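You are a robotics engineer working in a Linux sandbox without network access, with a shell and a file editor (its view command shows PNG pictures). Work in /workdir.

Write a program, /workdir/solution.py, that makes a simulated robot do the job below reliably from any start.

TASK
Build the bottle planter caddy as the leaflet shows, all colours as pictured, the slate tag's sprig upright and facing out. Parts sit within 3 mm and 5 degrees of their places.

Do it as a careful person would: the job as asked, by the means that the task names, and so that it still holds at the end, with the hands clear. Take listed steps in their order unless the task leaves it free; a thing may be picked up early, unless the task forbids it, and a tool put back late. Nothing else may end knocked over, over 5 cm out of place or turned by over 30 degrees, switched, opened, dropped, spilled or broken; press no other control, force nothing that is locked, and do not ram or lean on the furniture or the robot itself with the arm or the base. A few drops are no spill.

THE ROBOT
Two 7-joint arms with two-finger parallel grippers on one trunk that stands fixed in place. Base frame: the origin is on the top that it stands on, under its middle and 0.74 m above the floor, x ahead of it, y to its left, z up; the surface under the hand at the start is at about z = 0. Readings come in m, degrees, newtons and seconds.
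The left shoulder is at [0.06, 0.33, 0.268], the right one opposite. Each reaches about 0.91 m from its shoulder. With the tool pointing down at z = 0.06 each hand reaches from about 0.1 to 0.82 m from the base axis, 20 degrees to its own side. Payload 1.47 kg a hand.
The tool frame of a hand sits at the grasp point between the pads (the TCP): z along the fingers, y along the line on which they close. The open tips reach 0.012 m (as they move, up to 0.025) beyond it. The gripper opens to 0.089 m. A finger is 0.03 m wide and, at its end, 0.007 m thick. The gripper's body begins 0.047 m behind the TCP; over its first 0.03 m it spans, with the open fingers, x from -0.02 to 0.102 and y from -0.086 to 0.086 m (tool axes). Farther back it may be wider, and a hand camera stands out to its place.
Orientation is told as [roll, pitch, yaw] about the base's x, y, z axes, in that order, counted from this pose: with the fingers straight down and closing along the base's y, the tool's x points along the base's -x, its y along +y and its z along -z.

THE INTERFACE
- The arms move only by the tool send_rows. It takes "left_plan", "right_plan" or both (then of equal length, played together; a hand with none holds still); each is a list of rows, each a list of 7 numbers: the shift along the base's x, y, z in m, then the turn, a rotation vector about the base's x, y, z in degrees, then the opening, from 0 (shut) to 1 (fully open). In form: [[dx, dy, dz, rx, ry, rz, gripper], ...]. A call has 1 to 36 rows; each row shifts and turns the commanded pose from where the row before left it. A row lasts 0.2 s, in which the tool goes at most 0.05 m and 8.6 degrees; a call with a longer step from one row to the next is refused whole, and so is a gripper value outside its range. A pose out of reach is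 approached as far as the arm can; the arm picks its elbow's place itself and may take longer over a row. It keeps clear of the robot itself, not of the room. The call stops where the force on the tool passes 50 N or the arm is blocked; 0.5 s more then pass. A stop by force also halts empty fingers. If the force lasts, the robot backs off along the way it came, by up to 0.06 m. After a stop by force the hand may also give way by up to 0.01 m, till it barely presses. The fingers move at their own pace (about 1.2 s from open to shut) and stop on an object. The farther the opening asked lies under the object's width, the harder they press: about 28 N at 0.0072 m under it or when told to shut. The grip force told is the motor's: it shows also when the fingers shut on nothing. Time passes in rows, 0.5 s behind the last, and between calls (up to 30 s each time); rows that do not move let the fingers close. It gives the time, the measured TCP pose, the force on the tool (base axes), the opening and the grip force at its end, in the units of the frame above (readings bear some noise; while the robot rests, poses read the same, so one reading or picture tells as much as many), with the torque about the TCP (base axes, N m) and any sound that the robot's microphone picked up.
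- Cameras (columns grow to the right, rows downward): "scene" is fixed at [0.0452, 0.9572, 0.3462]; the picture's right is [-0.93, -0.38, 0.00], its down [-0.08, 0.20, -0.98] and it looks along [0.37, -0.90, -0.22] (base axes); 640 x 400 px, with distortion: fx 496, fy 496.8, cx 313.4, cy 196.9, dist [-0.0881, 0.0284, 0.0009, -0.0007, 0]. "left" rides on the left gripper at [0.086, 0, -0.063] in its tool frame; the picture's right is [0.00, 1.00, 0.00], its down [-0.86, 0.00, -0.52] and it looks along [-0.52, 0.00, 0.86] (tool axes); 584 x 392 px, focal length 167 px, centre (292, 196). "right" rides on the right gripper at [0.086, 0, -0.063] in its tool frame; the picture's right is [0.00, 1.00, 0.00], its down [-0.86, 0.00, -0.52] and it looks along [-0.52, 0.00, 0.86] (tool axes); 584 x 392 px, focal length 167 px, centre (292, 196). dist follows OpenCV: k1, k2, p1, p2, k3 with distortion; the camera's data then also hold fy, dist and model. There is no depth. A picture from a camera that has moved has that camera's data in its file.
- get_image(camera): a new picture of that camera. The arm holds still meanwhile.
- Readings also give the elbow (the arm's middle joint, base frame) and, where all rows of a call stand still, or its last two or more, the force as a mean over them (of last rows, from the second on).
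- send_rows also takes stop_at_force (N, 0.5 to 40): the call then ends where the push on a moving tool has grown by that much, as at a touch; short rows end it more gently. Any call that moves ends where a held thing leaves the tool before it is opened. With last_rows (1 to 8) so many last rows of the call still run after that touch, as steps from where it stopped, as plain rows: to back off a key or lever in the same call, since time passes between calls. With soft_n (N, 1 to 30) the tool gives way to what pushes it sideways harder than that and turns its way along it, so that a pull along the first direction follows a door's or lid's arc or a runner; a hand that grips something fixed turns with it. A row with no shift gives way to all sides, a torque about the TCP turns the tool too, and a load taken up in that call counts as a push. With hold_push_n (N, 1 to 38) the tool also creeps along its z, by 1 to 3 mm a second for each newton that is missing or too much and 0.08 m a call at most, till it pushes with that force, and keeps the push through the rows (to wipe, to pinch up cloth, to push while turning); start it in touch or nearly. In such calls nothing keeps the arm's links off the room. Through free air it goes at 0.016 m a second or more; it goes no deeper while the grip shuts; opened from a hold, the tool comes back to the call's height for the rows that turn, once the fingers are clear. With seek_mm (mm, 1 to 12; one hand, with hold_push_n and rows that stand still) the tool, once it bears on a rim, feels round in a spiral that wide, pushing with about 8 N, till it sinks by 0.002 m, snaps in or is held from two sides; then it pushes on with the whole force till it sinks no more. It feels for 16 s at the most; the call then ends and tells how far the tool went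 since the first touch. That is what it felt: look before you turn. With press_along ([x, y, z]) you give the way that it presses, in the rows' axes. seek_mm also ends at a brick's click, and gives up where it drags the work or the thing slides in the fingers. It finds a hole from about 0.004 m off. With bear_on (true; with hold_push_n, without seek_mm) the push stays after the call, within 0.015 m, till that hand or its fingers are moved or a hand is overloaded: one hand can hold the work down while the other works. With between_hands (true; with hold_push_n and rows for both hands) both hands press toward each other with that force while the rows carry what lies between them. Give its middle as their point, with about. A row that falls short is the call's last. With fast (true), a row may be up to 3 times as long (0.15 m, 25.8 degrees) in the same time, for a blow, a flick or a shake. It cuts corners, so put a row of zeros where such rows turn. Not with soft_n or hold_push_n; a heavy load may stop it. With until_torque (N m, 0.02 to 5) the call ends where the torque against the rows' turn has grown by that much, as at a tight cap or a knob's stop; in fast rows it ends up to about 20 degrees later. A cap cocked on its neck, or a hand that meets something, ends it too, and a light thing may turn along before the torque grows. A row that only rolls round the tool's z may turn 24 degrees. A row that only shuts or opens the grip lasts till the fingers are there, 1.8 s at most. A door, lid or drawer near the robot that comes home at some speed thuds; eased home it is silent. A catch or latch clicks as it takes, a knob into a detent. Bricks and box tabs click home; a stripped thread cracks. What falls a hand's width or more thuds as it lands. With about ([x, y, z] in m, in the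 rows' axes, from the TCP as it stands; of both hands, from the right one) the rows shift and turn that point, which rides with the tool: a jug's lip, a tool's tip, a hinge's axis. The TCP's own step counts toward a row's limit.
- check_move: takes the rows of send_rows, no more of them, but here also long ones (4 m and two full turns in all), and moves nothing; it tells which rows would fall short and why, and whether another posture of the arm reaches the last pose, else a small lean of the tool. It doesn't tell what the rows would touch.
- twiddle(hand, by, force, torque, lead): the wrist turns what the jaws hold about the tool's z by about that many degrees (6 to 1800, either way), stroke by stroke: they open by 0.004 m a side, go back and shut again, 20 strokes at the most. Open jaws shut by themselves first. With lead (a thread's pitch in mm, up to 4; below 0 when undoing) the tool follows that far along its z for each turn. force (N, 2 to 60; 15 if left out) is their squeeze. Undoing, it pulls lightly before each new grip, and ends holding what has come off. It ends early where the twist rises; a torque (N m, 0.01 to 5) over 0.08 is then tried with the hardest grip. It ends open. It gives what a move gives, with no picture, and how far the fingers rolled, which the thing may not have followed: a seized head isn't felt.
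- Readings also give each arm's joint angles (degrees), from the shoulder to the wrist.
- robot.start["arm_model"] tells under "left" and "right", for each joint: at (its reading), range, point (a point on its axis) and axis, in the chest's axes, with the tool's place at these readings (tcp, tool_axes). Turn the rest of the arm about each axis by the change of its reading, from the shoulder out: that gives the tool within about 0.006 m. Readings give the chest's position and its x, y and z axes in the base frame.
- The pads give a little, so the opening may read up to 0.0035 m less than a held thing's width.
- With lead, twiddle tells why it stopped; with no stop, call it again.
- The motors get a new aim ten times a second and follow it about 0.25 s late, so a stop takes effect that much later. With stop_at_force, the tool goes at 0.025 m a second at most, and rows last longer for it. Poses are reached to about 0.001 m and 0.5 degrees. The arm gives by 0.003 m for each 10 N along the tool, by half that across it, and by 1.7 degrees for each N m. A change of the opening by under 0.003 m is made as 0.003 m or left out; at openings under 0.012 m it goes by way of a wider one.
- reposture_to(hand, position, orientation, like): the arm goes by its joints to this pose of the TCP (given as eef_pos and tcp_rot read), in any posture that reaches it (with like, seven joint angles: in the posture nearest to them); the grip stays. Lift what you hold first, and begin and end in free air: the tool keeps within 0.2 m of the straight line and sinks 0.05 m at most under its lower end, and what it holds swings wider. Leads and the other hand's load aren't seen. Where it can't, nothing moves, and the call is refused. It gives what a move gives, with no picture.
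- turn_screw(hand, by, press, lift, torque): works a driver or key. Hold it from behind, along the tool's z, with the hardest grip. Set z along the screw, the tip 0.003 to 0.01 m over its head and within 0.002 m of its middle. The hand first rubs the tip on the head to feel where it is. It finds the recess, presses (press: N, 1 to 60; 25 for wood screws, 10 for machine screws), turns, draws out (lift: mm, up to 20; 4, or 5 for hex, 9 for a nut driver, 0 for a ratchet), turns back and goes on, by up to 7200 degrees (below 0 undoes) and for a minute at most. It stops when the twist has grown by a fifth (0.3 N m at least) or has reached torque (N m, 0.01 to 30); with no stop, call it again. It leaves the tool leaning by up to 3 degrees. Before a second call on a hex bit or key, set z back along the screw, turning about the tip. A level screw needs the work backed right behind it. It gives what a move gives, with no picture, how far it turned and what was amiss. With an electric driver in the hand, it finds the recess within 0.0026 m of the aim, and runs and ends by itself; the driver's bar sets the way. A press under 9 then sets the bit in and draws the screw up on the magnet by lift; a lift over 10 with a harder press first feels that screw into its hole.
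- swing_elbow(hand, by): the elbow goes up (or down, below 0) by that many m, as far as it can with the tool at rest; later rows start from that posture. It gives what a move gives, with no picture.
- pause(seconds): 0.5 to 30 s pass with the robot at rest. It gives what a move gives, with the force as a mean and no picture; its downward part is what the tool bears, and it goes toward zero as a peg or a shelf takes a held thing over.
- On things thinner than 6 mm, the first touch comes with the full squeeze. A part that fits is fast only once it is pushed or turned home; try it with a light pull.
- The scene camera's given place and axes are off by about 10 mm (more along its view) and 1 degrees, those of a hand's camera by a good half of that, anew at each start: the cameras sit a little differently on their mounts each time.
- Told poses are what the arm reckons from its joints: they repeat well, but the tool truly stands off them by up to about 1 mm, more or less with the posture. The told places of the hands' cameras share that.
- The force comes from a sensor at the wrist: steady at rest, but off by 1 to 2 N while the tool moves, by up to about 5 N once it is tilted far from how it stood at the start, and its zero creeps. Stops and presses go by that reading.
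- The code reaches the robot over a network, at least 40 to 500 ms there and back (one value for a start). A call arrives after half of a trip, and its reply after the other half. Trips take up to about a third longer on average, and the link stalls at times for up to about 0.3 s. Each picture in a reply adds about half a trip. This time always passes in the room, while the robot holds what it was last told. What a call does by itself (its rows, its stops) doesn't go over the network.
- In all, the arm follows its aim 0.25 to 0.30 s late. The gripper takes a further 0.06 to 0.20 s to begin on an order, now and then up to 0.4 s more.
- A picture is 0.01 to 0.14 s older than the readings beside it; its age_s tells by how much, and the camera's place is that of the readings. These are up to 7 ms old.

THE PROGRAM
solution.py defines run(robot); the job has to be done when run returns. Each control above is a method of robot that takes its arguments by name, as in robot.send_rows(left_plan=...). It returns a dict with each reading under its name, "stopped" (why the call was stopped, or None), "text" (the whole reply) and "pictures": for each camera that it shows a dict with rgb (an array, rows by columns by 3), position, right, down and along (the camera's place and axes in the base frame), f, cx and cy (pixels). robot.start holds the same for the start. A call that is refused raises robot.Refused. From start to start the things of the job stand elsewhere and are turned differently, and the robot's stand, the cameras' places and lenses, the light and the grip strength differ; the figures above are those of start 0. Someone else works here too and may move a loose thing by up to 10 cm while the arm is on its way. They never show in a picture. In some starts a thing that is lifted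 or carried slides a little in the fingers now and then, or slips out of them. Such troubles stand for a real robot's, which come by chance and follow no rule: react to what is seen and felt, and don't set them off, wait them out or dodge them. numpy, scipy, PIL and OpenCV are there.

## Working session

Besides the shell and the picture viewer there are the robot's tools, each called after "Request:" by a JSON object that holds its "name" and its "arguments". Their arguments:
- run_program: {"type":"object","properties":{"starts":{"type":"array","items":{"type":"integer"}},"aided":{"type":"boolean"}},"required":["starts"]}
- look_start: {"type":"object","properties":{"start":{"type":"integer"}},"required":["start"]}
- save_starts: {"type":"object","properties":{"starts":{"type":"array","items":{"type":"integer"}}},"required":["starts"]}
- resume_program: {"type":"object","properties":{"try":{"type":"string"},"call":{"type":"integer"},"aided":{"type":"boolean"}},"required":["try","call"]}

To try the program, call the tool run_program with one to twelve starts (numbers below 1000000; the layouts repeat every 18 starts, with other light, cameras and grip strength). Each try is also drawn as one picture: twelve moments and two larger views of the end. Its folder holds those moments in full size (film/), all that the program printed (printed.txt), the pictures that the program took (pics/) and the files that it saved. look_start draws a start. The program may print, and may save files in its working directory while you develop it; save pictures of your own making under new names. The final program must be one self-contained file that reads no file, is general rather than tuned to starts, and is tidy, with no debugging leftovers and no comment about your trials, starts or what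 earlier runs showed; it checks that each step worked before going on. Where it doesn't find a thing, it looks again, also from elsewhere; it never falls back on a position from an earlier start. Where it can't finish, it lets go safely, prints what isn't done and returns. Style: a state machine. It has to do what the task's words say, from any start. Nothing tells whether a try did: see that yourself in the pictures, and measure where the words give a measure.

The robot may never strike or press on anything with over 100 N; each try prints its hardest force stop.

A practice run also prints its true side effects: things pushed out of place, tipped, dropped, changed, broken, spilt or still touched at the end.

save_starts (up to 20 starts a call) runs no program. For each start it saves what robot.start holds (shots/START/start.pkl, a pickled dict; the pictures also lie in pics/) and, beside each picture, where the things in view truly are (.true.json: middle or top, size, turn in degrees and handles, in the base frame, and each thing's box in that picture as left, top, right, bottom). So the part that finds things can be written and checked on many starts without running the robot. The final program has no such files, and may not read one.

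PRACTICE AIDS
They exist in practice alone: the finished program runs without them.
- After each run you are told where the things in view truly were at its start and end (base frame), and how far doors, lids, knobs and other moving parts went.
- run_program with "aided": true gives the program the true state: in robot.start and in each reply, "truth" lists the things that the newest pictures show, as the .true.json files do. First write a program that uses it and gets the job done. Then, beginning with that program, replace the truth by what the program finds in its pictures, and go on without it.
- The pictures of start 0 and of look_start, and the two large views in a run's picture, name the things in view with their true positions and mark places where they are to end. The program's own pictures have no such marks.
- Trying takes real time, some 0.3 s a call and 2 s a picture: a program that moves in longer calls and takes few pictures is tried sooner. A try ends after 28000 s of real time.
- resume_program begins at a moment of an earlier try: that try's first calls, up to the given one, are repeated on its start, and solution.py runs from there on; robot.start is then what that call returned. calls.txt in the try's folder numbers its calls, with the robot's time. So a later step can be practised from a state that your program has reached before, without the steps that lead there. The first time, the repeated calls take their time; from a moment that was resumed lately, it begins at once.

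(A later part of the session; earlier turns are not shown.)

```bash
cd /workdir/dev; cat p4_scene.py p5_arm.py p6_plan.py; cat build.py debug.py xdrop.py
```

```text
# ------------------------------------------------------------------------------ the scene

BENCH = (-0.03, -0.55), (0.72, 1.0)
ARM_FOOT_RADIUS = 66 * MM
TALLEST_LOOSE = 85 * MM


class Scene:
    """Everything that the hands must keep clear of: the parts, the robot's trunk and feet, and a map of the rest."""

    def __init__(self, parts, feet):
        self.parts, self.feet = parts, feet
        self.area = Area((-0.15, -0.75), (0.8, 1.1), 6 * MM)
        self.gaps = np.ones((1, 1, 1), np.float32)
        self.wall = np.inf
        self.trunk = Part('trunk', TRUNK, None)
        self.trunk.pose = np.eye(4)

    def known(self, *besides):
        return [part for part in (*self.parts, self.trunk) if part.pose is not None and part not in besides]

    def ceiling(self):
        """The height of the tallest thing that may stand where it is not expected."""
        adrift = [part.top() for part in self.known() if part.seated and self.parts[0].pose is None]
        fallen = [min(2 * part.shape.size + BASE_TOP, 0.25) for part in self.parts[1:] if part.pose is None and part.last_seen is not None]
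        return max([TALLEST_LOOSE, *adrift, *fallen])

    def map_the_rest(self, views):
        self.wall = back_edge(views) - 5 * MM
        heights = height_map(views, self.area, self.known())
        for x, y in self.feet:
            heights[np.hypot(self.area.x - x, self.area.y - y) < 0.11] = 0
        heights = np.maximum(heights, ndimage.maximum_filter(heights * (heights > 0.15), 5))
        empty = np.arange(0.5, 75) * self.area.cell > heights[..., None]
        outside, inside = (ndimage.distance_transform_edt(cells) for cells in (empty, ~empty))
        self.gaps = np.float32(outside - np.maximum(inside - 1.5, 0)) * self.area.cell

    def gap(self, points, *besides):
        """How far each point is from the nearest obstacle, up to 5 cm.

        The map blurs things, so only their cores count as solid.  The table and the arms' feet are
        known exactly, so a gap to them counts fivefold.
        """
        flat = points.reshape(-1, 3)
        gap = ndimage.map_coordinates(self.gaps, (flat - (*self.area.low, 0)).T / self.area.cell, order=1, mode='nearest')
        gap = np.minimum(np.minimum(gap, 0.05), np.minimum(5 * flat[:, 2], self.wall - flat[:, 0]))
        for x, y in self.feet:
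            gap = np.minimum(gap, 5 * np.maximum(np.hypot(flat[:, 0] - x, flat[:, 1] - y) - ARM_FOOT_RADIUS, flat[:, 2] - 0.2))
        for part in self.known(*besides):
            corners = apply(part.pose, part.shape.corners)
            near = np.arange(len(flat))
            for axis in (2, 1, 0):
                values = flat[near, axis]
                near = near[(values > corners[:, axis].min() - 0.05) & (values < corners[:, axis].max() + 0.05)]
            gap[near] = np.minimum(gap[near], part.shape.distance(apply(inverse(part.pose), flat[near])) - MM)
        return gap.reshape(points.shape[:-1])


# -------------------------------------------------------------------------------- the arm

class Trouble(Exception):
    """A step did not go as planned."""


def resample(poses, length, degrees):
    """Evenly spaced poses along a path, without its first pose."""
    poses = np.array(poses)
    rotations = Rotation.from_matrix(poses[:, :3, :3])
    efforts = np.maximum(np.linalg.norm(np.diff(poses[:, :3, 3], axis=0), axis=1) / length,
                         np.degrees((rotations[1:] * rotations[:-1].inv()).magnitude()) / degrees)
    marks = np.r_[0, np.cumsum(efforts + 1e-9)]
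    wanted = np.linspace(0, marks[-1], int(np.ceil(marks[-1])) + 1)[1:]
    return stack(Slerp(marks, rotations)(wanted), np.array([np.interp(wanted, marks, axis) for axis in poses[:, :3, 3].T]).T)


class Arm:
    """One arm.  Its stations are polar: radius and azimuth about its foot, height, the tool's
    spin against the azimuth (0 to 360 spans the wrist's range) and two angles of lean."""

    SHORTEST, LONGEST = 0.097, 0.635

    def __init__(self, robot, name):
        self.robot, self.name, self.side = robot, name, 1 if name == 'left' else -1
        self.shoulder = np.add(robot.start['arm_model'][name]['point'][0], robot.start['chest position'])
        self.camera = Camera()
        self.opening = FULL_OPENING
        self.refused = []
        self.read(robot.start)

    def read(self, reply):
        self.pose = shift(*reply[f'{self.name}_eef_pos']) @ turn('xyz', reply[f'{self.name}_tcp_rot']) @ TOOL_DOWN
        self.width = reply[f'{self.name}_grip_width']
        self.force = np.array(reply[f'{self.name}_ft_force'])
        self.joints = np.array(reply[f'{self.name}_joint angles'])

    # Geometry

    def stations(self, poses, spin_near=180):
        offset = poses[:, :2, 3] - self.shoulder[:2]
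        azimuth = np.degrees(np.arctan2(offset[:, 1], offset[:, 0]))
        local = Rotation.from_rotvec(np.outer(-azimuth, UP), degrees=True).as_matrix() @ (poses @ TOOL_DOWN)[:, :3, :3]
        lean = unit(np.cross(UP, local[:, :, 2])) * angle_between(UP, local[:, :, 2])[:, None]
        spun = Rotation.from_rotvec(-lean, degrees=True).as_matrix() @ local
        spin = (np.degrees(np.arctan2(spun[:, 1, 0], spun[:, 0, 0])) - spin_near + 180) % 360 + spin_near - 180
        return np.c_[np.linalg.norm(offset, axis=1), azimuth, poses[:, 2, 3], spin, lean[:, :2]]

    def poses(self, stations):
        radius, azimuth, height, spin, *lean = np.array(stations, float).T
        swing, tilt, roll = (Rotation.from_rotvec(vectors, degrees=True) for vectors in
                             (np.outer(azimuth, UP), np.c_[lean[0], lean[1], 0 * spin], np.outer(spin, UP)))
        return stack(swing * tilt * roll, swing.apply(np.c_[radius, 0 * radius, height]) + (*self.shoulder[:2], 0)) @ TOOL_DOWN

    @property
    def station(self):
        return self.stations(self.pose[None], 180 + self.side * self.joints[6])[0]

    def wrists(self, poses):
        """Where the wrist's middle lies for these tool poses, with the elbow upright."""
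        along = poses[:, :3, 2]
        flange = poses[:, :3, 3] - 0.247 * along
        inward = unit((self.shoulder - poses[:, :3, 3]) * (1, 1, 0))
        return flange + 0.076 * unit(inward - along * np.sum(inward * along, 1, keepdims=True))

    def within_reach(self, poses):
        """The poses, drawn in toward the shoulder where the arm is too short for them."""
        offset = self.wrists(poses) - self.shoulder
        excess = np.hypot(offset[:, 0], offset[:, 1]) - np.sqrt(np.maximum(self.LONGEST ** 2 - offset[:, 2] ** 2, 0))
        drawn = poses.copy()
        drawn[:, :3, 3] -= np.maximum(excess, 0)[:, None] * unit(offset * (1, 1, 0))
        return drawn

    def dislike(self, poses):
        """A cost, up to 10 for each failure, for poses like those at which the arm has failed."""
        costs = np.zeros(len(poses))
        for refused in self.refused:
            apart = (np.sum((poses[:, :2, 3] - refused[:2, 3]) ** 2, axis=1) / 0.08 ** 2
                     + np.sum((poses[:, :3, :3] - refused[:3, :3]) ** 2, axis=(1, 2)) / 0.3)
            costs += 2 * np.exp(-apart) + 8 * np.exp(-25 * apart)
        return costs

    def sweep(self, start, end):
        """Closely spaced poses between two stations."""
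        span = np.abs(np.subtract(end, start))
        count = int(max(span / (0.015, 2.5, 0.015, 6, 4, 4))) + 2
        return self.within_reach(self.poses(np.linspace(start, end, count)))

    # Motion

    def rows(self, poses):
        steps = [difference(before, after) for before, after in zip([self.pose, *poses], poses)]
        return [[*map(float, np.r_[step[:3], np.degrees(step[3:])]), float(self.opening / FULL_OPENING)] for step in steps]

    def shortfall(self, legs):
        """Asks the robot whether it could follow these legs from where it is.  Returns the pose at which not, if any."""
        poses = np.concatenate([resample(leg, 0.15, 35) for leg in legs])[:36]
        rows = np.array(self.rows(poses))
        allowed = (np.cumsum(np.linalg.norm(rows[:, :3], axis=1)) < 3.9) & (np.cumsum(np.linalg.norm(rows[:, 3:6], axis=1)) < 700)
        text = self.robot.check_move(**{f'{self.name}_plan': rows[allowed].tolist()})['text']
        short = re.search(r'short: rows? (\d+)', text)
        return short and poses[int(short.group(1)) - 1]

    def can_follow(self, legs):
        """Whether the robot could follow these legs.  Remembers where not."""
        short = self.shortfall(legs)
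        self.refused += [] if short is None else [short]
        return short is None

    def send(self, path, step, **options):
        """Follows a path from the present pose.  Returns why the robot stopped, if it did."""
        rows = self.rows(resample([self.pose, *path], step, 7))
        for first in range(0, len(rows), 36):
            reply = self.robot.send_rows(**{f'{self.name}_plan': rows[first:first + 36]}, **options)
            self.read(reply)
            if reply['stopped']:
                return reply['stopped']
        return None

    def move(self, path, step=40 * MM, **options):
        """Follows a path to its end."""
        stopped = self.send(path, step, **options)
        miss = difference(self.pose, path[-1])
        if stopped or np.linalg.norm(miss[:3]) > 6 * MM or np.linalg.norm(miss[3:]) > np.radians(3):
            self.refused.append(path[-1])
            raise Trouble(f'the {self.name} hand did not arrive ({stopped or "out of reach"})')

    def follow(self, legs, step=40 * MM):
        for leg in legs:
            self.move(leg, step)
            self.straighten()

    def swing_to(self, station):
        self.follow([self.sweep(self.station, station)])

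    def straighten(self):
        """Brings the elbow back into the arm's upright plane, in steps so small that the tool hardly stirs."""
        for _ in range(8):
            if abs(self.joints[2]) < 18:
                break
            x, y, _ = self.wrists(self.pose[None])[0] - self.shoulder
            like = self.joints.copy()
            like[[0, 2]] += np.clip(np.array([-self.side * np.degrees(np.arctan2(y, x)), 0]) - like[[0, 2]], -25, 25)
            orientation = Rotation.from_matrix((self.pose @ TOOL_DOWN)[:3, :3]).as_euler('xyz', degrees=True)
            try:
                self.read(self.robot.reposture_to(hand=self.name, position=self.pose[:3, 3].tolist(),
                                                  orientation=orientation.tolist(), like=like.tolist()))
            except self.robot.Refused:
                break

    def settle(self, goal, point=np.eye(4), tolerance=0.35 * MM):
        """Corrects the pose, short of any touch, until a point that rides with the tool is where the goal puts it."""
        for _ in range(4):
            miss = difference(self.pose @ point, goal @ point)
            if np.linalg.norm(miss[:2]) < tolerance and abs(miss[2]) < 1.5 * MM and np.linalg.norm(miss[3:]) < np.radians(0.4):
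                break
            overshoot = 0.35 * miss[:3] * (np.linalg.norm(miss[:2]) < 1.2 * MM)
            if self.send([shift(*-overshoot) @ goal], 4 * MM, stop_at_force=5):
                break

    def press(self, force):
        """Pushes straight down for a while, and gives way to the sides."""
        self.read(self.robot.send_rows(**{f'{self.name}_plan': self.rows([self.pose] * 12)},
                                       hold_push_n=force, press_along=[0, 0, -1], soft_n=1))

    def open_to(self, opening):
        self.opening = float(np.clip(opening, 0, FULL_OPENING))
        self.send([self.pose], MM)

    def look(self):
        picture = self.robot.get_image(camera=self.name)['pictures'][self.name]
        return View(self.camera, picture, self.pose, self.width)


# ------------------------------------------------------------------------------- planning

BITE = 10 * MM
RELEASE_PLAY = 9 * MM
TRAVEL_GAP = 22 * MM
AWKWARD = 8


class Grip:
    """A way to hold a part: the tool's pose in the part's frame and the fingers' opening before they shut."""

    def __init__(self, hold, lean, play):
        self.tool = hold.frame @ turn('y', lean) @ TOOL_DOWN @ shift(0, 0, BITE - tip_reach(hold.width))
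        self.middle, self.width, self.opening = hold.frame[:3, 3], hold.width, min(hold.width + 2 * play, FULL_OPENING)
        self.cost = hold.cost + 0.5 * (play < 5 * MM)


@functools.lru_cache(maxsize=None)
def grips(kind):
    """The grips at which only the pads touch the part."""
    every = [Grip(hold, lean, play) for hold in kind.holds for lean in hold.leans for play in (8 * MM, 3.5 * MM)]
    return [grip for grip in every if kind.shape.distance(apply(grip.tool, BODY_SKIN)).min() > 8 * MM
            and (kind is BASE or kind.shape.distance(apply(grip.tool, hand_skin(grip.width))).min() > -2 * MM)]


def pose_costs(scene, arm, tools, opening, *besides):
    """How awkward each tool pose is for the arm; infinite where it is out of reach or not clear."""
    stations, wrists = arm.stations(tools), arm.wrists(tools)
    lean, stretch = np.hypot(*stations[:, 4:].T), np.linalg.norm(wrists - arm.shoulder, axis=1)
    to_other = np.minimum(*(np.hypot(x - arm.shoulder[0], y + arm.shoulder[1]) for x, y, _ in (tools[:, :3, 3].T, wrists.T)))
    possible = ((lean < 55) & (np.abs(tools[:, 2, 1]) < 0.6) & (np.abs(stations[:, 1]) < 130)
                & (stretch > arm.SHORTEST) & (stretch < arm.LONGEST) & (to_other > 0.18))
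    points = apply(tools, hand_skin(opening))
    gaps = np.zeros(points.shape[:2])
    gaps[possible] = scene.gap(points[possible], *besides)
    least = np.minimum(gaps.min(1), scene.gap(wrists, *besides) - 0.03)
    excesses = (lean / 30, (np.abs(stations[:, 3] - 180) - 140) / 35, (stretch - 0.58) / 0.05, (0.2 - stretch) / 0.05,
                (0.32 - to_other) / 0.1, (15 * MM - least) / (7 * MM), (points[..., 0].max(1) + 0.04 - scene.wall) / (8 * MM))
    costs = np.sum(np.maximum(excesses, 0) ** 2, axis=0) + 10 * np.mean(np.maximum(1 - gaps / 0.03, 0), axis=1)
    costs += np.sum(np.maximum(1 - gaps / (5 * MM), 0), axis=1) + arm.dislike(tools)
    return np.where(possible & (least >= 0), costs, np.inf)


class Transfer:
    """One way to bring a part to its goal: the arm, the grip, and which twins of the part are taken and set down."""

    def __init__(self, cost, arm, grip, taken, placed):
        self.cost, self.arm, self.grip, self.taken, self.placed = cost, arm, grip, taken, placed


def transfers(scene, arms, part, start, goal):
    """The best transfer for each arm and grip, cheapest first."""
    found, twins = [], part.kind.twins
    for arm, grip in itertools.product(arms, grips(part.kind)):
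        picks, places = start @ twins @ grip.tool, goal @ twins @ grip.tool
        if max(picks[:, 2, 2].min(), places[:, 2, 2].min()) > -0.57:
            continue
        pick_costs = pose_costs(scene, arm, picks, grip.opening, part) + 20 * (picks[:, 2, 1] * part.kind.round) ** 2
        if np.isinf(pick_costs).all():
            continue
        pick_spins, place_spins = arm.stations(picks)[:, 3], arm.stations(places)[:, 3]
        costs = ((pick_costs + np.abs(pick_spins - arm.station[3]) / 500)[:, None] + np.abs(pick_spins[:, None] - place_spins) / 500
                 + pose_costs(scene, arm, places, grip.width + RELEASE_PLAY, part))
        taken, placed = np.unravel_index(costs.argmin(), costs.shape)
        if np.isfinite(costs.min()):
            found.append(Transfer(costs.min() + grip.cost + 0.5 * (arm is not arms[0]), arm, grip, twins[taken], twins[placed]))
    return sorted(found, key=lambda transfer: transfer.cost)


def routes(scene, arm, start, goal, skin, *besides):
    """Clear ways between two stations, as legs up, across and down: first such as keep their height, then lower ones."""
    level = max(start[2], goal[2])
    for heights in (np.arange(level, max(level + 0.01, 0.51), 0.02), np.arange(0.13, level - 0.02, 0.02)):
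        for height in heights:
            found = False
            for radius in ((start[0] + goal[0]) / 2, 0.33, 0.45):
                corners = np.array([start, start, (start + goal) / 2, goal, goal])
                corners[1:4, 2], corners[2, 0] = height, radius
                up, first, second, down = (arm.sweep(a, b) for a, b in zip(corners, corners[1:]))
                across = np.concatenate([first, second])
                points = apply(across, skin)
                if (points[..., 2].min() > scene.ceiling() + 10 * MM and scene.gap(points, *besides).min() > TRAVEL_GAP
                        and scene.gap(arm.wrists(across), *besides).min() > 0.049
                        and all(scene.gap(apply(leg, skin), *besides).min() > -3 * MM for leg in (up[1:], down[:-1]))):
                    found = True
                    yield [leg for leg in (up, across, down) if np.ptp(leg, axis=0).max() > MM]
            if found:
                break


def vacant_places(scene, part):
    """Poses at which the part could be put down: in its rack, where it lies, or where a round part stood at first."""
    origins = [other for other in scene.parts[1:] if other.origin is not None]
    places = [other.origin for other in origins if other.kind is part.kind and other.origin[2, 3] > 4 * MM]
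    spots = [part.middle()] + [other.origin[:3, 3] for other in origins if other.kind.round and other.origin[2, 3] < 4 * MM]
    for x, y, _ in sorted(spots, key=lambda spot: np.linalg.norm(spot - part.middle())):
        for perch in part.kind.perches:
            upright = perch[2, 2] > 0.99
            for yaw in range(0, 360 // len(part.kind.twins) if upright else 360, 45):
                place = shift(x, y, 0) @ turn('z', yaw) @ perch
                points = apply(place, part.shape.skin)
                if scene.gap(np.maximum(points, (-np.inf, -np.inf, 10 * MM)), part).min() > 15 * MM:
                    places.append(place)
    return [place for place in places if misfit(part, part.pose, place) > 10 * MM
            and not any(overlap(part, place, other) for other in scene.known(part))]


def halfway_place(scene, arms, part, goal):
    """A place at which to put the part down and take it anew; None if it is better brought straight to its goal.

    A succulent can swivel between the pads, so it goes to its seat only from standing on the table.
    """
    def cost(start, end):
        if part.kind is PLANT and end is goal and (start[2, 2] < 0.99 or start[2, 3] > 2 * RACK_FLOOR):
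            return np.inf
        return min([option.cost for option in transfers(scene, arms, part, start, end)] + [np.inf])

    best, least = None, cost(part.pose, goal)
    for tried, place in enumerate(vacant_places(scene, part) if least > AWKWARD * (1 if part.tries else 3) else ()):
        if least < 1.5 * AWKWARD + tried / 4:
            break
        first = cost(part.pose, place) + 4
        if first < least:
            total = first + min(cost(place, goal), 25 + angle_between(UP, place[:3, 2]) / 10)
            best, least = (place, total) if total < least else (best, least)
    return best


def better_place_for_base(scene, arms, parts):
    """A place near by to which to slide the base, if the tag or the handle can hardly be fitted where it lies."""
    base = parts[0]

    def outlook(frame):
        future = copy.copy(scene)
        future.parts = [copy.copy(part) for part in parts]
        future.parts[0].pose, costs = frame, [0]
        for part in future.parts[1:]:
            if part.kind in (TAG, HANDLE) and part.pose is not None:
                costs.append(min([option.cost for option in transfers(future, arms, part, part.pose, frame @ part.seat)] + [30]))
            part.pose = frame @ part.seat
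        return sum(costs)

    present = outlook(base.pose)
    if present < AWKWARD:
        return None
    upper = base.shape.skin[base.shape.skin[:, 2] > BASE_FLOOR]
    options = [(present - 2, None)]
    for (x, y), yaw in itertools.product([(0, 0), *circle(0, 0, 0, 45 * MM, 12)[:, :2]], (0, -14, 14, -27, 27)):
        frame = base.pose @ shift(x, y, 0) @ turn('z', yaw)
        if scene.gap(apply(frame, upper), base).min() > 10 * MM:
            options.append((outlook(frame) + abs(yaw) / 25, frame))
    return min(options, key=lambda option: option[0])[1]


import glob,sys,re,os
D=os.path.dirname(os.path.abspath(__file__))
s=''.join(open(f).read() for f in sorted(glob.glob(D+'/p[0-9]_*.py')))
if 'final' not in sys.argv:
    j=open(D+'/p7_job.py').read();j=j[j.index('# States'):j.index('# Helpers')]
    s+='\nSTATES = %r\n'%re.findall(r'def (\w+)\(self\)',j)+open(D+'/debug.py').read()
for a in sys.argv[1:]:
    if a.endswith('.py'): s+=open(D+'/'+a).read()
    elif '=' in a: s+='\n'+a+'\n'
compile(s,'solution.py','exec');open(D+'/../solution.py','w').write(s);print(len(s.split('\n')),'lines')


# ---- development hooks (not part of the final program)
import pickle, time
np.set_printoptions(precision=1, suppress=True, linewidth=200)
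LOG = {'views': [], 'truth': {}, 'events': []}
_T0 = time.time()
_out = open('log.txt', 'w')
_print = print
def print(*a):
    _out.write(' '.join(map(str, a)) + '\n'); _out.flush()
    if not str(a[0]).startswith(' '): _print(*a)
class Spy:
    def __init__(s, robot):
        s.r, s.start, s.Refused, s.n, s.t, s.job = robot, robot.start, robot.Refused, 0, 0, None
    def __getattr__(s, name):
        def call(**k):
            r = getattr(s.r, name)(**k); s.n += 1; s.t = r.get('t', s.t)
            if name == 'send_rows':
                h = 'left' if 'left_plan' in k else 'right'; rows = np.array(k[h + '_plan'])
                print('    #%d t%.0f %s n%d d%s r%s g%.0f %s-> p%s w%.1f F%s j%s %s' % (s.n, s.t, h[0], len(rows), rows[:, :3].sum(0) * 1e3, rows[:, 3:6].sum(0), rows[-1, 6] * 89,
                      'F%g ' % k['stop_at_force'] if 'stop_at_force' in k else 'press ' if 'soft_n' in k else '', np.array(r[h + '_eef_pos']) * 1e3, r[h + '_grip_width'] * 1e3, np.array(r[h + '_ft_force']), np.int32(r[h + '_joint angles']), (r['stopped'] or '').replace('the force on the tool changed by as much as was asked', 'touch')[:90]))
                extra = [l for l in r['text'].split('\n') if 'reach' in l or 'sound' in l or 'heard' in l]
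                if extra: print('    !!', extra)
            elif name == 'check_move':
                print('    #%d check %s' % (s.n, r['text'][:20] + re.sub(r'^[^(]*', '', r['text'])[:200]))
            elif name == 'get_image':
                s.truth = r.get('truth')
            else:
                h = k['hand']; print('    #%d %s %s -> p%s j%s %s' % (s.n, name, h[0], np.array(r[h + '_eef_pos']) * 1e3, np.int32(r[h + '_joint angles']), r['stopped'] or ''))
            return r
        return call
_look = Arm.look
def look(self):
    v = _look(self); job = self.robot.job
    LOG['views'].append(dict(n=self.robot.n, hand=self.name, jpg=cv2.imencode('.png', v.rgb)[1], told=v.told, lens=v.lens, tool=v.tool, width=v.width, error=self.camera.error.copy(), cast=self.camera.cast,
                             poses=[p.pose for p in job.parts], seated=[p.seated for p in job.parts], merits=[p.merit for p in job.parts], held=job.held, part=job.parts.index(job.part), state=job.now, truth=self.robot.truth))
    print('    #%d view %d' % (self.robot.n, len(LOG['views']) - 1))
    return v
Arm.look = look
def _wrap(name):
    f = getattr(Job, name)
    def g(self):
        self.now = name
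        print(' [%s] %s t%.0f real%.0f' % (name, self.part.name, self.robot.t, time.time() - _T0))
        r = f(self)
        if name == 'plan' and self.transfer:
            t = self.transfer; print('  option', t.arm.name, round(t.cost, 1), 'open', t.grip.opening, t.arm.stations(np.array([self.pick_pose(), self.goal() @ t.placed @ t.grip.tool])).dot(np.diag([1e3, 1, 1e3, 1, 1, 1])).round().tolist())
        if name in ('survey', 'lay_base'):
            print('  cams', [difference(np.eye(4), a.camera.error) * ([1e3] * 3 + [57.3] * 3) for a in sorted(self.arms, key=lambda a: a.name)])
        if name == 'survey':
            LOG['gaps'] = np.float16(self.scene.gaps[:, :, :60]); LOG['wall'] = self.scene.wall; print('  wall', self.scene.wall)
            for p in self.parts: print('  found', p.name, None if p.pose is None else p.middle() * 1e3, round(p.merit, 2))
        return r
    setattr(Job, name, g)
for _n in STATES: _wrap(_n)
def run(robot):
    spy = Spy(robot); job = spy.job = Job(spy); job.now = ''
    LOG['start'] = {k: v for k, v in robot.start.items() if k != 'pictures'}
    try:
        job.run()
    finally:
        import resource
        print('sim', spy.t, 'MB', resource.getrusage(0).ru_maxrss // 1024, 'cpu', round(time.process_time()), 'real', round(time.time() - _T0), 'views', len(LOG['views']))
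        pickle.dump(LOG, open('log.pkl', 'wb'))

# ---- injected drops (development only): DROPS = chance per part index, MOST_DROPS per run
DROPS = {k: 0.3 for k in range(1, 14)}
MOST_DROPS = 99
_plain = Spy.__getattr__
_D = dict(rng=None, due={}, n=0)
def _getattr(s, name):
    call = _plain(s, name)
    if name != 'send_rows': return call
    def send(**k):
        job = s.job
        if _D['rng'] is None: _D['rng'] = np.random.default_rng(int(s.start['pictures']['left']['rgb'].sum()))
        rng = _D['rng']; i = job.parts.index(job.part)
        if job.held is None or i == 0 or 'soft_n' in k or job.now not in ('grip', 'carry'): return call(**k)
        if i not in _D['due']: _D['due'][i] = rng.integers(1, 32) if rng.random() < DROPS.get(i, 0) and _D['n'] < MOST_DROPS else 1e9
        key = 'left_plan' if 'left_plan' in k else 'right_plan'; rows = [list(r) for r in k[key]]
        if job.now == 'carry' and np.sum(np.array(rows)[:, 2]) < -0.005: _D['due'][i] = min(_D['due'][i], len(rows) - 1) if _D['due'][i] < 1e8 else 1e9
        if _D['due'][i] >= len(rows):
            _D['due'][i] -= len(rows); return call(**k)
        n = int(_D['due'][i]); _D['due'][i] = 1e9; _D['n'] += 1; shut = rows[0][6]
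        rows = rows[:n + 4]
        for r in rows[n:]: r[6] = min(1.0, shut + 0.26)
        r = call(**{key: rows}); call(**{key: [[0, 0, 0, 0, 0, 0, rows[-1][6]]] * 3}); r = call(**{key: [[0, 0, 0, 0, 0, 0, shut]]})
        print(' DROP', job.part.name, np.round(r[key[:-5] + '_eef_pos'], 3).tolist())
        return dict(r, stopped='the held thing left the tool')
    return send
Spy.__getattr__ = _getattr
```

```bash
cd /workdir/dev; cat p3_vision.py
```

```text
# ------------------------------------------------------------------------------- pictures

MOUNT_ERROR = np.r_[[6 * MM] * 3, np.radians([0.6] * 3)]
LINEAR_LIGHT = np.float32((np.arange(256) / 255) ** 2.2)


class Camera:
    """A hand camera: how it truly sits against its told place, and its colour cast."""

    def __init__(self):
        self.error = np.eye(4)
        self.cast = np.zeros(3, np.float32)


class View:
    """One picture, with the tool's pose and the fingers' opening when it was taken."""

    def __init__(self, camera, picture, tool, width):
        self.camera, self.rgb, self.tool, self.width = camera, np.uint8(picture['rgb']), tool, width
        axes = Rotation.from_matrix(np.array([picture[key] for key in ('right', 'down', 'along')]).T)
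        self.told = pose(axes.as_matrix(), picture['position'])
        self.lens = np.array([[picture['f'], 0, picture['cx'] - 0.5], [0, picture['f'], picture['cy'] - 0.5], [0, 0, 1]])
        self.matched = {}
        self.load = ()

    @property
    def light(self):
        return cv2.LUT(self.rgb, LINEAR_LIGHT)

    @property
    def smooth(self):
        return cv2.GaussianBlur(self.light, (0, 0), 0.7) + np.float32(0.002)

    @property
    def pose(self):
        return self.told @ self.camera.error

    @property
    def eye(self):
        return self.pose[:3, 3]

    def project(self, points):
        """Pixels and depths of points in the base frame."""
        scaled = apply(inverse(self.pose), points) @ self.lens.T
        return scaled[..., :2] / np.maximum(scaled[..., 2:], 0.01), scaled[..., 2]

    def homography(self, origin, across, down):
        """Maps the cells of a plane, given by its origin and two steps, to pixels."""
        return self.lens @ self.pose[:3, :3].T @ np.array([across, down, origin - self.eye]).T

    def silhouette(self, solids, frame, margin=0):
        mask = np.zeros(self.rgb.shape[:2], np.uint8)
        for solid in solids:
            pixels, depth = self.project(apply(frame, solid.corners))
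            if depth.max() > 0.02:
                cv2.fillConvexPoly(mask, cv2.convexHull(np.int32(pixels * 8)), 1, shift=3)
        return cv2.dilate(mask, np.ones((2 * margin + 1,) * 2, np.uint8)) > 0

    def clear(self, blockers=()):
        """The pixels that neither the gripper, its load nor one of the given parts covers."""
        covered = self.silhouette(fingers(self.width) + HAND_BODY[:1], self.tool, 3)
        for part in (*self.load, *blockers):
            covered |= self.silhouette(part.shape.solids, part.pose, 2)
        return ~covered

    def table_light(self):
        """The log colours of the brighter pixels that lie where the table is."""
        grid = np.mgrid[0.04:0.5:0.01, -0.35:0.35:0.01, 0:1].reshape(3, -1).T + (0, self.eye[1], 0)
        pixels = self.project(grid)[0]
        colours = np.log(sample(self.smooth, pixels[sample(self.clear(), pixels)]))
        return colours[colours[:, 1] >= np.percentile(colours[:, 1], 55)] if len(colours) else np.zeros((1, 3))

    def likeness(self, colour):
        """How well each pixel matches one of COLOURS, from 0 to 1."""
        if colour not in self.matched:
            self.matched = dict([*self.matched.items()][-1:] + [(colour, self.match(colour))])
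        return self.matched[colour]

    def match(self, colour):
        path, half_width, (darkest, brightest) = COLOURS[colour]
        light = self.smooth * np.exp(-self.camera.cast - max(float(np.median(self.table_light()[:, 1])), -1.6))
        peak = np.maximum(np.maximum(light[..., 0], light[..., 1]), light[..., 2])
        red, green, blue = cv2.split(np.log(light + 0.15 * peak[..., None]))
        stray = np.inf
        for (u0, v0), (u1, v1) in zip(path, path[1:]):
            u, v, du, dv = red - green - u0, blue - green - v0, u1 - u0, v1 - v0
            along = np.clip((u * du + v * dv) / (du * du + dv * dv), 0, 1)
            stray = np.minimum(stray, ((u - along * du) ** 2 + (v - along * dv) ** 2) / half_width ** 2)
        stray += ((np.log(peak) - np.clip(np.log(peak), darkest, brightest)) / 0.3) ** 2
        return 1 / (1 + stray * stray * stray)


def sample(image, pixels):
    """The image's values at the nearest pixels; zero outside it."""
    columns, rows = np.rint(pixels).astype(int).T
    inside = (columns >= 0) & (columns < image.shape[1]) & (rows >= 0) & (rows < image.shape[0])
    values = np.zeros((len(pixels), *image.shape[2:]), image.dtype)
    values[inside] = image[rows[inside], columns[inside]]
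    return values


def warp(image, homography, size):
    """Resamples a picture on a plane.  What lies behind the camera comes out as zero."""
    result = cv2.warpPerspective(image, homography, size, flags=cv2.WARP_INVERSE_MAP | cv2.INTER_LINEAR)
    a, b, c = homography[2]
    result[a * np.arange(size[0]) + c < -b * np.arange(size[1])[:, None]] = 0
    return result


def balance_colour(camera, views):
    """Takes the camera's colour cast from the table, which is nearly white."""
    casts = []
    for view in views:
        colours = view.table_light()
        colours = colours[colours.max(1) < -0.05]
        if len(colours) > 50:
            casts.append(np.median(colours - colours[:, 1:2], axis=0))
    if casts:
        camera.cast = np.median(casts, axis=0).astype(np.float32)


def table_features(view):
    """Distinct spots in a picture that is redrawn as from above: their places, rays and looks."""
    sift, cell, cells = cv2.SIFT_create(900, contrastThreshold=0.015, enable_precise_upscale=True), 2 * MM, 440
    corner = view.eye[:2] - cells * cell / 2
    plane = view.homography(np.r_[corner, 0], (cell, 0, 0), (0, cell, 0))
    free = cv2.erode(np.uint8(view.clear()), np.ones((15, 15)), borderValue=0)
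    grey = warp(cv2.cvtColor(view.rgb, cv2.COLOR_RGB2GRAY), plane, (cells, cells))
    keys = list({key.pt: key for key in sift.detect(grey, warp(free, plane, (cells, cells)))}.values())
    for key in keys:
        key.angle = 0
    keys, looks = sift.compute(grey, keys)
    spots = np.array([(*key.pt, 1) for key in keys]).reshape(-1, 3)
    return corner + cell * spots[:, :2], unit(spots @ (inverse(view.lens) @ plane).T), looks


def calibrate_on_features(camera, views):
    """Finds the camera's mounting error at which the rays to matching features meet."""
    matches = []
    for (one, (places, rays, looks)), (other, (other_places, other_rays, other_looks)) in itertools.combinations(
            [(view, table_features(view)) for view in views], 2):
        baseline = (other.eye - one.eye)[:2]
        if np.linalg.norm(baseline) < 0.4 and min(len(places), len(other_places)) > 10:
            parallax = places[:, None] - other_places
            lengthwise = np.clip(parallax @ baseline / (baseline @ baseline + 1e-9), 0, 0.5)
            plausible = np.linalg.norm(parallax - lengthwise[..., None] * baseline, axis=2) < 0.035
            matches += [(one.told, other.told, rays[pair[0].queryIdx], other_rays[pair[0].trainIdx])
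                        for pair in cv2.BFMatcher().knnMatch(looks, other_looks, k=2, mask=np.uint8(plausible))
                        if len(pair) == 2 and pair[0].distance < min(0.6 * pair[1].distance, 200)]
    if len(matches) < 50:
        return
    first, second, first_rays, second_rays = map(np.array, zip(*matches))

    def misses(error, tolerance):
        a, b = first @ nudge(error), second @ nudge(error)
        ray_a, ray_b = np.einsum('nij,nj->ni', a[:, :3, :3], first_rays), np.einsum('nij,nj->ni', b[:, :3, :3], second_rays)
        normal_a, normal_b = (np.cross(b[:, :3, 3] - a[:, :3, 3], ray) for ray in (ray_a, ray_b))
        pixels = views[0].lens[0, 0] * np.sum(normal_a * ray_b, 1) / np.sqrt(np.sum(normal_a ** 2 + normal_b ** 2, 1))
        return np.r_[pixels / np.hypot(pixels, tolerance), error / MOUNT_ERROR]

    error = np.zeros(6)
    for tolerance in (5, 2, 1, 0.5):
        error = least_squares(misses, error, x_scale=0.01, args=(tolerance,)).x
    camera.error = nudge(error)


# ------------------------------------------------------------------------- finding a part

CELL = 3 * MM
LEAST_MERIT = 0.06
OVERTURNS = {kind: shift(0, 0, height * MM) @ turn('y', 180) for kind, height in ((CUP, 70), (TAG, 50), (BOARD, 185), (HANDLE, 14))}
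# Poses that colour alone does not tell apart, by the kind of part and whether it is upright.
DOUBTS = {(BASE, True): [shift(0, 16 * MM, 0) @ turn('z', 180)], (BOARD, True): [turn('z', -20), turn('z', 20)],
          (BOARD, False): [OVERTURNS[BOARD]], (CUP, False): [OVERTURNS[CUP]]}


class Area:
    """A grid of square cells on the table; rows run along x and columns along y."""

    def __init__(self, low, high, cell=CELL):
        self.low, self.cell = np.array(low, float), cell
        self.counts = tuple(int(n) for n in np.ceil((np.array(high) - self.low) / cell))
        self.x, self.y = self.low[:, None, None] + np.indices(self.counts) * cell

    def picture(self, view, image, height):
        plane = view.homography(np.r_[self.low, height], (0, self.cell, 0), (self.cell, 0, 0))
        return warp(image, plane, self.counts[::-1])

    def points(self, height):
        return np.dstack([self.x, self.y, np.full(self.counts, height)])


class ColourCloud:
    """For each place in an area, the share of the views that show a given colour there."""

    def __init__(self, views, colour, area, blockers=()):
        self.area, self.layers, self.sources = area, {}, []
        for view in views:
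            away = np.hypot(area.x - view.eye[0], area.y - view.eye[1]) / view.eye[2]
            if away.min() < 1:
                clear = np.float32(view.clear(blockers))
                self.sources.append((view, np.dstack([view.likeness(colour) * clear, clear]),
                                     np.float32(np.exp(-(away / 0.7) ** 2))[..., None]))

    def layer(self, height):
        key = round(height / (2 * MM))
        if key not in self.layers:
            total = np.zeros((*self.area.counts, 2), np.float32)
            for view, image, weight in self.sources:
                total += self.area.picture(view, image, key * 2 * MM) * weight
            self.layers[key] = (total[..., 0] / (total[..., 1] + 0.05)) ** 2
        return self.layers[key]


def stencil(kind, frame, height):
    """A kernel for one level of a posed part: positive inside it and negative just outside."""
    reach = np.ceil((kind.shape.size + 15 * MM) / CELL) * CELL
    points = apply(inverse(frame), Area((-reach, -reach), (reach + CELL / 2,) * 2).points(height))
    distance = kind.shape.distance(points)
    inside, outside = distance < 0.5 * MM, (distance > 4 * MM) & (distance < 13 * MM)
    if kind is BASE:
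        holes = np.any([np.hypot(points[..., 0] - x, points[..., 1] - y) < 26 * MM for x, y in POCKETS], axis=0)
        inside, outside = inside & ~holes, outside | holes
    return np.float32(inside / max(inside.sum(), 1) - outside / max(outside.sum(), 1))


def proposals(kind, cloud):
    """The poses, best first, at which the part's shape matches the colour cloud."""
    found = []
    for rest in kind.rests:
        heights = apply(rest, kind.shape.corners)[:, 2]
        top, tall = heights.max() - MM, np.ptp(heights)
        upright = abs(rest[2, 2]) > 0.99
        levels = ([top] if tall < 0.04 or upright and kind in (CUP, NECK) else top - tall * np.array([0.15, 0.35, 0.55]))
        step = 360 if kind.round and upright else 4 if kind.shape.size > 0.12 else 12
        best, best_yaw = np.full(cloud.area.counts, -1.0), np.zeros(cloud.area.counts)
        for yaw in range(0, 180 if len(kind.twins) == 2 and upright else 360, step):
            frame = turn('z', yaw) @ rest
            score = np.mean([cv2.filter2D(cloud.layer(z), -1, stencil(kind, frame, z), borderType=cv2.BORDER_CONSTANT)
                             for z in levels], axis=0)
            best_yaw[score > best] = yaw
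            best = np.maximum(best, score)
        peaks = np.argwhere((best == ndimage.maximum_filter(best, 13)) & (best > 0.06))
        for cell in sorted(map(tuple, peaks), key=lambda cell: -best[cell])[:4]:
            found.append((best[cell], shift(cloud.area.x[cell], cloud.area.y[cell], 0) @ turn('z', best_yaw[cell]) @ rest))
    return [frame for _, frame in sorted(found, key=lambda item: -item[0])]


def jolts(shape, random, count, size):
    """Random small motions about a shape's middle, each of which moves its ends by about that size."""
    levers = np.maximum(np.roll(shape.extent, 1), np.roll(shape.extent, 2)) / 2
    shifts, turns = random.normal(size=(2, count, 3)) * size
    return shift(*shape.middle) @ stack(Rotation.from_rotvec(0.7 * turns / levers), 0.7 * shifts) @ shift(*-shape.middle)


def tumbled_proposals(part, views, area, known):
    """Poses of any tilt and height at which the part's shape matches the colours: random ones, improved by trial."""
    shape, random = part.shape, np.random.default_rng(0)
    heights = np.arange(0, 0.2 + shape.size / 2, 4 * MM)
    clouds = [ColourCloud(views, colour, area, [other for other in known if other.colour == colour])
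              for colour in [part.colour] + ['pot'] * (part.kind is PLANT)]
    own, *pot = (np.pad(np.dstack([cloud.layer(z) for z in heights]), 1) for cloud in clouds)
    volumes = np.array([np.maximum(own, pot[0] / 2), pot[0], np.maximum(own, pot[0])] if pot else [own, own])
    volumes[:-1, :, :, 0] = -1
    cell = np.array([area.cell, area.cell, heights[1]])
    corner = np.r_[area.low, 0] - cell
    points, normals = shape.surface(120 if shape.size > 0.1 else 70)
    in_pot = np.int32((points[:, 2] < POT_HEIGHT) & (part.kind is PLANT))

    def read(volume, places):
        x, y, z = np.moveaxis(np.clip(np.rint((places - corner) / cell).astype(int), 0, np.array(own.shape) - 1), -1, 0)
        return volumes[volume, x, y, z]

    def score(frames):
        sideways = 1.05 - (frames[:, 2, :3] @ normals.T) ** 2
        return (read(in_pot, apply(frames, points - 1.5 * MM * normals)).mean(1)
                - np.average(read(-1, apply(frames, points + 7 * MM * normals)), axis=1, weights=sideways))

    nearness = np.pad(np.exp(-np.hypot(area.x - area.x.mean(), area.y - area.y.mean()) / (np.ptp(area.y) / 5)), 1)
    odds = np.maximum(volumes[-1] - ndimage.uniform_filter(volumes[-1], (31, 31, 1)), 0) ** 1.5 * nearness[..., None] + 1e-12
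    seeds = np.array(np.unravel_index(random.choice(odds.size, 2500, p=odds.ravel() / odds.sum()), odds.shape)).T
    frames = stack(Rotation.random(len(seeds), random), corner + seeds * cell) @ shift(*-shape.middle)
    scores = score(frames)
    for size in np.geomspace(12 * MM + shape.size / 8, 2 * MM, 100):
        trials = frames @ jolts(shape, random, len(frames), size)
        results = score(trials)
        frames[results > scores] = trials[results > scores]
        scores = np.maximum(scores, results)
    marks = apply(frames, shape.middle + np.diag(shape.extent / 2 * ((0, 0, 1) if part.kind.round else 1)))
    found = []
< truncated lines 291-328 >
...axis=1), axis=2) + 0.03)
    distinct = contrast ** 2 / (contrast ** 2 + 0.1 ** 2)
    peak = (steep >= np.roll(steep, 1, 1)) & (steep >= np.roll(steep, -1, 1)) & (np.abs(offsets) <= reach)
    merit = peak * distinct * np.exp(-0.5 * (offsets / reach) ** 2)
    rows, best = np.arange(len(points)), np.clip(merit.argmax(1), 1, len(offsets) - 2)
    before, at, after = (steep[rows, best + i] for i in (-1, 0, 1))
    found = offsets[best] + 0.125 * (before - after) / np.minimum(before - 2 * at + after, -1e-9)
    return points, slopes, found, np.where(merit.max(1) > 0, distinct[rows, best], 0)


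def fit(shape, frame, views, spread, window=5 * MM, blockers=(), about=None, cameras=()):
    """Refines a pose until the shape's edges lie on those in the pictures.

    spread tells how far the pose may plausibly be off: three shifts (mm) and three turns (degrees)
    in the frame `about`, by default a level one in the shape's middle.  The mounts of the listed
    cameras are refined too.
    Returns the pose and the share of the edge samples that the pictures confirm (NaN if too few show).
    """
    if about is None:
        about = shift(*apply(frame, shape.middle[None])[0]) @ turn('z', np.degrees(np.arctan2(frame[1, 0], frame[0, 0])))
    axes, pivot = about[:3, :3], about[:3, 3]
    stiffness = np.concatenate([np.multiply(spread, [MM] * 3 + [np.pi / 180] * 3)] + [MOUNT_ERROR / 2] * len(cameras)) ** -2
    moved, support = np.zeros(len(stiffness)), 0.0
    clears = [view.clear([part for part in blockers if hides(part, view, shape, frame)]) for view in views]
    for width in np.r_[np.geomspace(window, 0.7 * MM, 5), 0.7 * MM]:
        jacobians, misses, weights, scales = [], [], [], []
        for view, clear in zip(views, clears):
            points, slopes, found, distinct = edge_equations(view, clear, shape, frame, width)
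            blocks = [slopes @ axes, np.cross(points - pivot, slopes) @ axes]
            for camera in cameras:
                own = -view.pose[:3, :3] * (view.camera is camera)
                blocks += [slopes @ own, np.cross(points - view.eye, slopes) @ own]
            jacobians.append(np.hstack(blocks))
            misses.append(found)
            weights.append(distinct)
            scales.append(np.maximum(0.3, 0.3 * width * np.linalg.norm(slopes, axis=1)))
        if sum(map(len, misses)) < max(12, len(shape.edges) // 10):
            return frame, np.nan
        jacobian, miss, weight, tolerance = map(np.concatenate, (jacobians, misses, weights, scales))
        step = np.zeros(len(stiffness))
        for attempt in range(6):
            loose = tolerance * (3 if attempt < 2 else 1)
            trust = weight / (loose ** 2 + (miss - jacobian @ step) ** 2) / 6
            step = np.linalg.solve(jacobian.T @ (trust[:, None] * jacobian) + np.diag(stiffness),
                                   jacobian.T @ (trust * miss) - stiffness * moved)
        moved += step
        frame = shift(*pivot) @ nudge(np.r_[axes @ step[:3], axes @ step[3:6]]) @ shift(*-pivot) @ frame
        pivot = pivot + axes @ step[:3]
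        for i, camera in enumerate(cameras, 1):
            camera.error = camera.error @ nudge(step[6 * i:6 * i + 6])
        support = np.mean(weight * (np.abs(miss - jacobian @ step) < 0.7))
    return frame, support


def hides(part, view, shape, frame):
    """Whether the part lies between the camera and some of the shape."""
    if part.pose is None:
        return False
    targets = apply(frame, shape.skin[::7])
    steps = np.arange(0.01, 0.25, 0.008)[:, None, None]
    rays = targets + steps * unit(view.eye - targets)
    return part.shape.distance(apply(inverse(part.pose), rays)).min() < 0


def colour_match(part, frame, views, blockers=()):
    """The share of the part's colour inside its silhouette, less that just outside it."""
    sums = np.zeros((2, 2))
    for view in views:
        clear = view.clear([other for other in blockers if hides(other, view, part.shape, frame)])
        inside = view.silhouette(part.shape.solids, frame)
        band = view.silhouette(part.shape.solids, frame, 5) & ~view.silhouette(part.shape.solids, frame, 1)
        likeness = view.likeness(part.colour)
        if part.kind is PLANT:
            pot, leaves = (view.silhouette(solids, frame) for solids in (part.shape.solids[:1], part.shape.solids[1:]))
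            pot &= ~leaves | (apply(inverse(frame), view.eye[None])[0, 2] < POT_HEIGHT)
            likeness = np.maximum(likeness * ~pot, view.likeness('pot') * (pot | ~inside))
        sums += [(likeness[mask & clear].sum(), np.sum(mask & clear)) for mask in (inside, band)]
    shares = sums[:, 0] / np.maximum(sums[:, 1], 30)
    return shares[0] - 0.7 * shares[1]


def best_views(views, point, count):
    """The views that show a point from nearest by."""
    showing = [view for view in views if view.project(point[None])[1][0] > 0.03
               and sample(view.clear(), view.project(point[None])[0])[0]]
    return sorted(showing, key=lambda view: np.linalg.norm(view.eye - point))[:count]


# ------------------------------------------------------------------ telling the parts apart

PROOF = {CUP: 0.55, NECK: 0.88, PLANT: 0.16, TAG: 0.95, BOARD: 0.7, HANDLE: 0.75}


def measure(part, frame, views, blockers=(), reach=8, askew=False):
    """Fits a loose part near a pose.  Returns how well the pictures bear it out, and the pose."""
    blockers = [other for other in blockers if not (other.seated and depths(part, frame, other).max() > 2 * MM)]
    spread = (reach,) * 6 if askew else (reach, reach, 5, 12, 5, reach) if part.kind is HANDLE else (reach, reach, 1, 0.5, 0.5, reach)
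    frame, support = fit(part.shape, frame, views, spread, blockers=blockers)
    return np.nan_to_num(support) * colour_match(part, frame, views, blockers), frame


def misfit(part, frame, goal):
    """How far the part's farthest point is from where it would be at the goal."""
    points = part.shape.corners * (0, 0, 1) if part.kind.round else part.shape.corners
    return np.linalg.norm(apply(frame, points) - apply(goal @ part.kind.twins, points), axis=-1).max(1).min()


def depths(part, frame, other, scale=1.0):
    """How deep the points on the part's surface lie within the other's outline, with the part shrunk to a scale."""
    points = part.shape.middle + scale * (part.shape.skin - part.shape.middle)
    return -other.shape.distance(apply(inverse(other.pose) @ frame, points))


def overlap(part, frame, other):
    """Whether the part would take up the other's room.  What is built already has hollows, in which it may sit."""
    return np.mean(depths(part, frame, other, 0.6) > 0) > (0.85 if other.seated and other.kind is not part.kind else 0)


def merit_of(sighting):
    return sighting[0]


def resting_sightings(part, cloud, views, known):
    """Merits and poses for a part that lies in one of its usual ways."""
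    sightings = []
    for frame in proposals(part.kind, cloud)[:10]:
        near = best_views(views, apply(frame, part.shape.middle[None])[0], 6)
        doubts = [np.eye(4), *DOUBTS.get((part.kind, frame[2, 2] > 0.9), ())]
        best = max((measure(part, frame @ doubt, near, known) for doubt in doubts), key=merit_of)
        sightings.append(measure(part, best[1], near, known) if best[0] > LEAST_MERIT else best)
    return sightings


def tumbled_sightings(part, views, area, known):
    """Merits and poses for a part that may lie in any way."""
    def tried(frame):
        near = best_views(views, apply(frame, part.shape.middle[None])[0], 6)
        return max((measure(part, frame @ end, near, known, askew=True) for end in ends), key=merit_of)

    ends = [np.eye(4), OVERTURNS[part.kind]] if part.kind in (CUP, BOARD) else [np.eye(4)]
    sightings = [tried(frame) for frame in tumbled_proposals(part, views, area, known)]
    for jolt in jolts(part.shape, np.random.default_rng(0), 20, 8 * MM) if sightings else ():
        sightings.append(tried(max(sightings, key=merit_of)[1] @ jolt))
    return [(merit, frame @ OVERTURNS[HANDLE] if part.kind is HANDLE and frame[2, 2] < 0 else frame) for merit, frame in sightings]


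def locate(missing, views, area, known):
    """Gives each missing part the best place in the area that no other part has taken."""
    candidates = []
    for colour in dict.fromkeys(part.colour for part in missing):
        cloud = ColourCloud(views, colour, area, known)
        for part in {part.kind: part for part in missing if part.colour == colour}.values():
            candidates += [(*sighting, part) for sighting in resting_sightings(part, cloud, views, known)]
    known = list(known)
    for merit, frame, example in sorted(candidates, key=merit_of, reverse=True):
        alike = [part for part in missing if (part.kind, part.colour) == (example.kind, example.colour) and part.pose is None]
        if alike and merit > LEAST_MERIT and not any(overlap(example, frame, other) for other in known):
            alike[0].pose, alike[0].merit = frame, merit
            known.append(alike[0])


def relocate(part, views, area, known):
    """Gives a lost part its best pose in the area, if any is convincing.  The usual ways of lying are favoured."""
    cloud = ColourCloud(views, part.colour, area, known)
    sightings = [(*sighting, False) for sighting in resting_sightings(part, cloud, views, known)]
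    if part.kind is not BASE:
        sightings += [(0.8 * merit, frame, True) for merit, frame in tumbled_sightings(part, views, area, known)]
    sightings = [sighting for sighting in sightings if not any(overlap(part, sighting[1], other) for other in known)]
    print('  relocate', part.name, round(part.merit, 2), [(round(float(m), 2), np.int32(apply(f, part.shape.middle[None])[0] * 1000).tolist(), round(angle_between(UP, f[:3, 2])), a) for a in (False, True) for m, f, _ in sorted([s for s in sightings if s[2] == a], key=merit_of)[-1:]])
    merit, part.pose, part.askew = max([(max(LEAST_MERIT, 0.33 * part.merit), None, part.askew), *sightings], key=merit_of)
    part.merit = part.merit or merit


def turn_to_sprig(frame, view):
    """The tag's pose with the sprig upright on its front.  If none shows, the front is the hidden face."""
    reverse = turn('z', 180)
    frame = frame @ OVERTURNS[TAG] if frame[2, 2] < -0.5 else frame
    frame = frame @ reverse if (view.eye - frame[:3, 3]) @ frame[:3, 1] > 0 else frame
    poses = [frame] if frame[2, 2] > 0.9 and frame[2, 3] > 5 * MM else [frame, frame @ OVERTURNS[TAG]]
    upper_face = np.mgrid[-16:17, -2.5:-2:1, 28:45].reshape(3, -1).T * MM
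    shades = [np.log(sample(view.smooth, view.project(apply(option, upper_face))[0]).mean(1) + 1e-3) for option in poses]
    contrasts = np.ptp(np.percentile(shades, (15, 85), axis=1), axis=0)
    return poses[contrasts.argmax()] if contrasts.max() > 0.5 else frame @ reverse


def confirmed(part, goal, views):
    """Whether the pictures show the part at its goal.  A succulent has few edges and is told by its colour."""
    frame, support = fit(part.shape, goal, views, (2, 2, 1, 3, 3, 1))
    colour = colour_match(part, goal, views)
    print('  check', part.name, len(views), round(1000 * misfit(part, frame, goal), 1), round(support, 2), round(colour, 2))
    return colour + support * (part.kind is not PLANT) > PROOF[part.kind] and misfit(part, frame, goal) < 6 * MM


# ---------------------------------------------------------------------- everything else

def back_edge(views):
    """How far ahead the bench meets the wall: the line along it at which the colour changes most in all views."""
    area, steps = Area((0.61, -0.7), (0.95, 1.0)), 0
    for view in views:
        shades = area.picture(view, np.log(view.smooth), 0)
        usable = (area.picture(view, np.float32(view.clear()), 0) > 0.99) & (np.hypot(area.x - view.eye[0], area.y - view.eye[1]) < 0.5)
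        steps += np.sum((shades[2:] - shades[:-2]) * (usable[2:] & usable[:-2])[..., None], axis=1)
    return area.x[np.linalg.norm(steps, axis=1).argmax() + 1, 0]


def stereo_points(one, other, masks):
    """The points that two views agree on, where the pictures show some texture."""
    baseline, focal, size, farthest = other.eye - one.eye, 150.0, 480, 0.5
    across = unit(baseline)
    down = unit(np.cross(-UP, across))
    axes = np.array([across, down, np.cross(across, down)]).T
    lens = np.array([[focal, 0, size / 2], [0, focal, size / 2], [0, 0, 1]])
    greys, frees = [], []
    for view, mask in zip((one, other), masks):
        mapping = view.lens @ view.pose[:3, :3].T @ axes @ inverse(lens)
        shade = warp(np.log(view.smooth.mean(2) + 0.01), mapping, (size, size))
        frees.append(cv2.erode(warp(np.uint8(mask), mapping, (size, size)), np.ones((5, 5))) > 0)
        greys.append(shade)
    span = focal * np.linalg.norm(baseline)
    least, count = int(span / farthest), 16 * int(np.ceil(span * (1 / 0.13 - 1 / farthest) / 16))
    padded = [np.pad(np.uint8(np.clip(180 + 50 * (grey - np.median(grey[free])), 0, 255)), ((0, 0), (least + count, 0)))
              for grey, free in zip(greys, frees)]
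    matcher = cv2.StereoSGBM_create(least, count, 5, P1=200, P2=1200, disp12MaxDiff=1, preFilterCap=20,
                                    uniquenessRatio=15, speckleWindowSize=60, speckleRange=1, mode=cv2.STEREO_SGBM_MODE_HH4)
    disparity = matcher.compute(*padded)[:, least + count:] / 16
    textured = cv2.blur(np.abs(cv2.Sobel(greys[0], cv2.CV_32F, 1, 0)), (3, 3)) > 0.25
    rows, columns = np.nonzero((disparity > least) & frees[0] & textured)
    disparity = disparity[rows, columns]
    shared = sample(frees[1], np.c_[columns - disparity, rows])
    rays = np.c_[columns, rows, np.ones(len(rows))] @ (axes @ inverse(lens)).T
    return (one.eye + rays * (span / disparity)[:, None])[shared]


def height_map(views, area, parts):
    """The height of whatever stands in each cell besides the parts, where several pairs of views agree on it."""
    votes = np.zeros((*area.counts, int(0.33 / area.cell)), np.uint8)
    masks = {view: view.clear(parts) for view in views}
    for one, other in itertools.combinations(views, 2):
        if 0.05 < np.linalg.norm(one.eye - other.eye) < 0.2:
            points = stereo_points(one, other, (masks[one], masks[other]))
            cells = np.rint((points - (*area.low, 0)) / area.cell).astype(int)
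            hit = np.zeros(votes.shape, bool)
            hit[tuple(cells[np.all((cells >= 0) & (cells < votes.shape), axis=1)].T)] = True
            votes += hit
    solid = votes >= 2
    solid[..., :3] = False
    lumps = ndimage.label(ndimage.binary_dilation(solid))[0]
    least_cells = np.maximum(25, 3 * np.nonzero(solid)[2])  # a small lump high in the air is a false match
    solid &= np.bincount(lumps[solid], 1 / least_cells, lumps.max() + 1)[lumps] >= 1
    density = ndimage.gaussian_filter(np.float32(votes), 0.7)
    solid &= density > 0.55 * ndimage.maximum_filter(density, 5)
    return np.max(solid * np.arange(solid.shape[2]), axis=2) * area.cell
```

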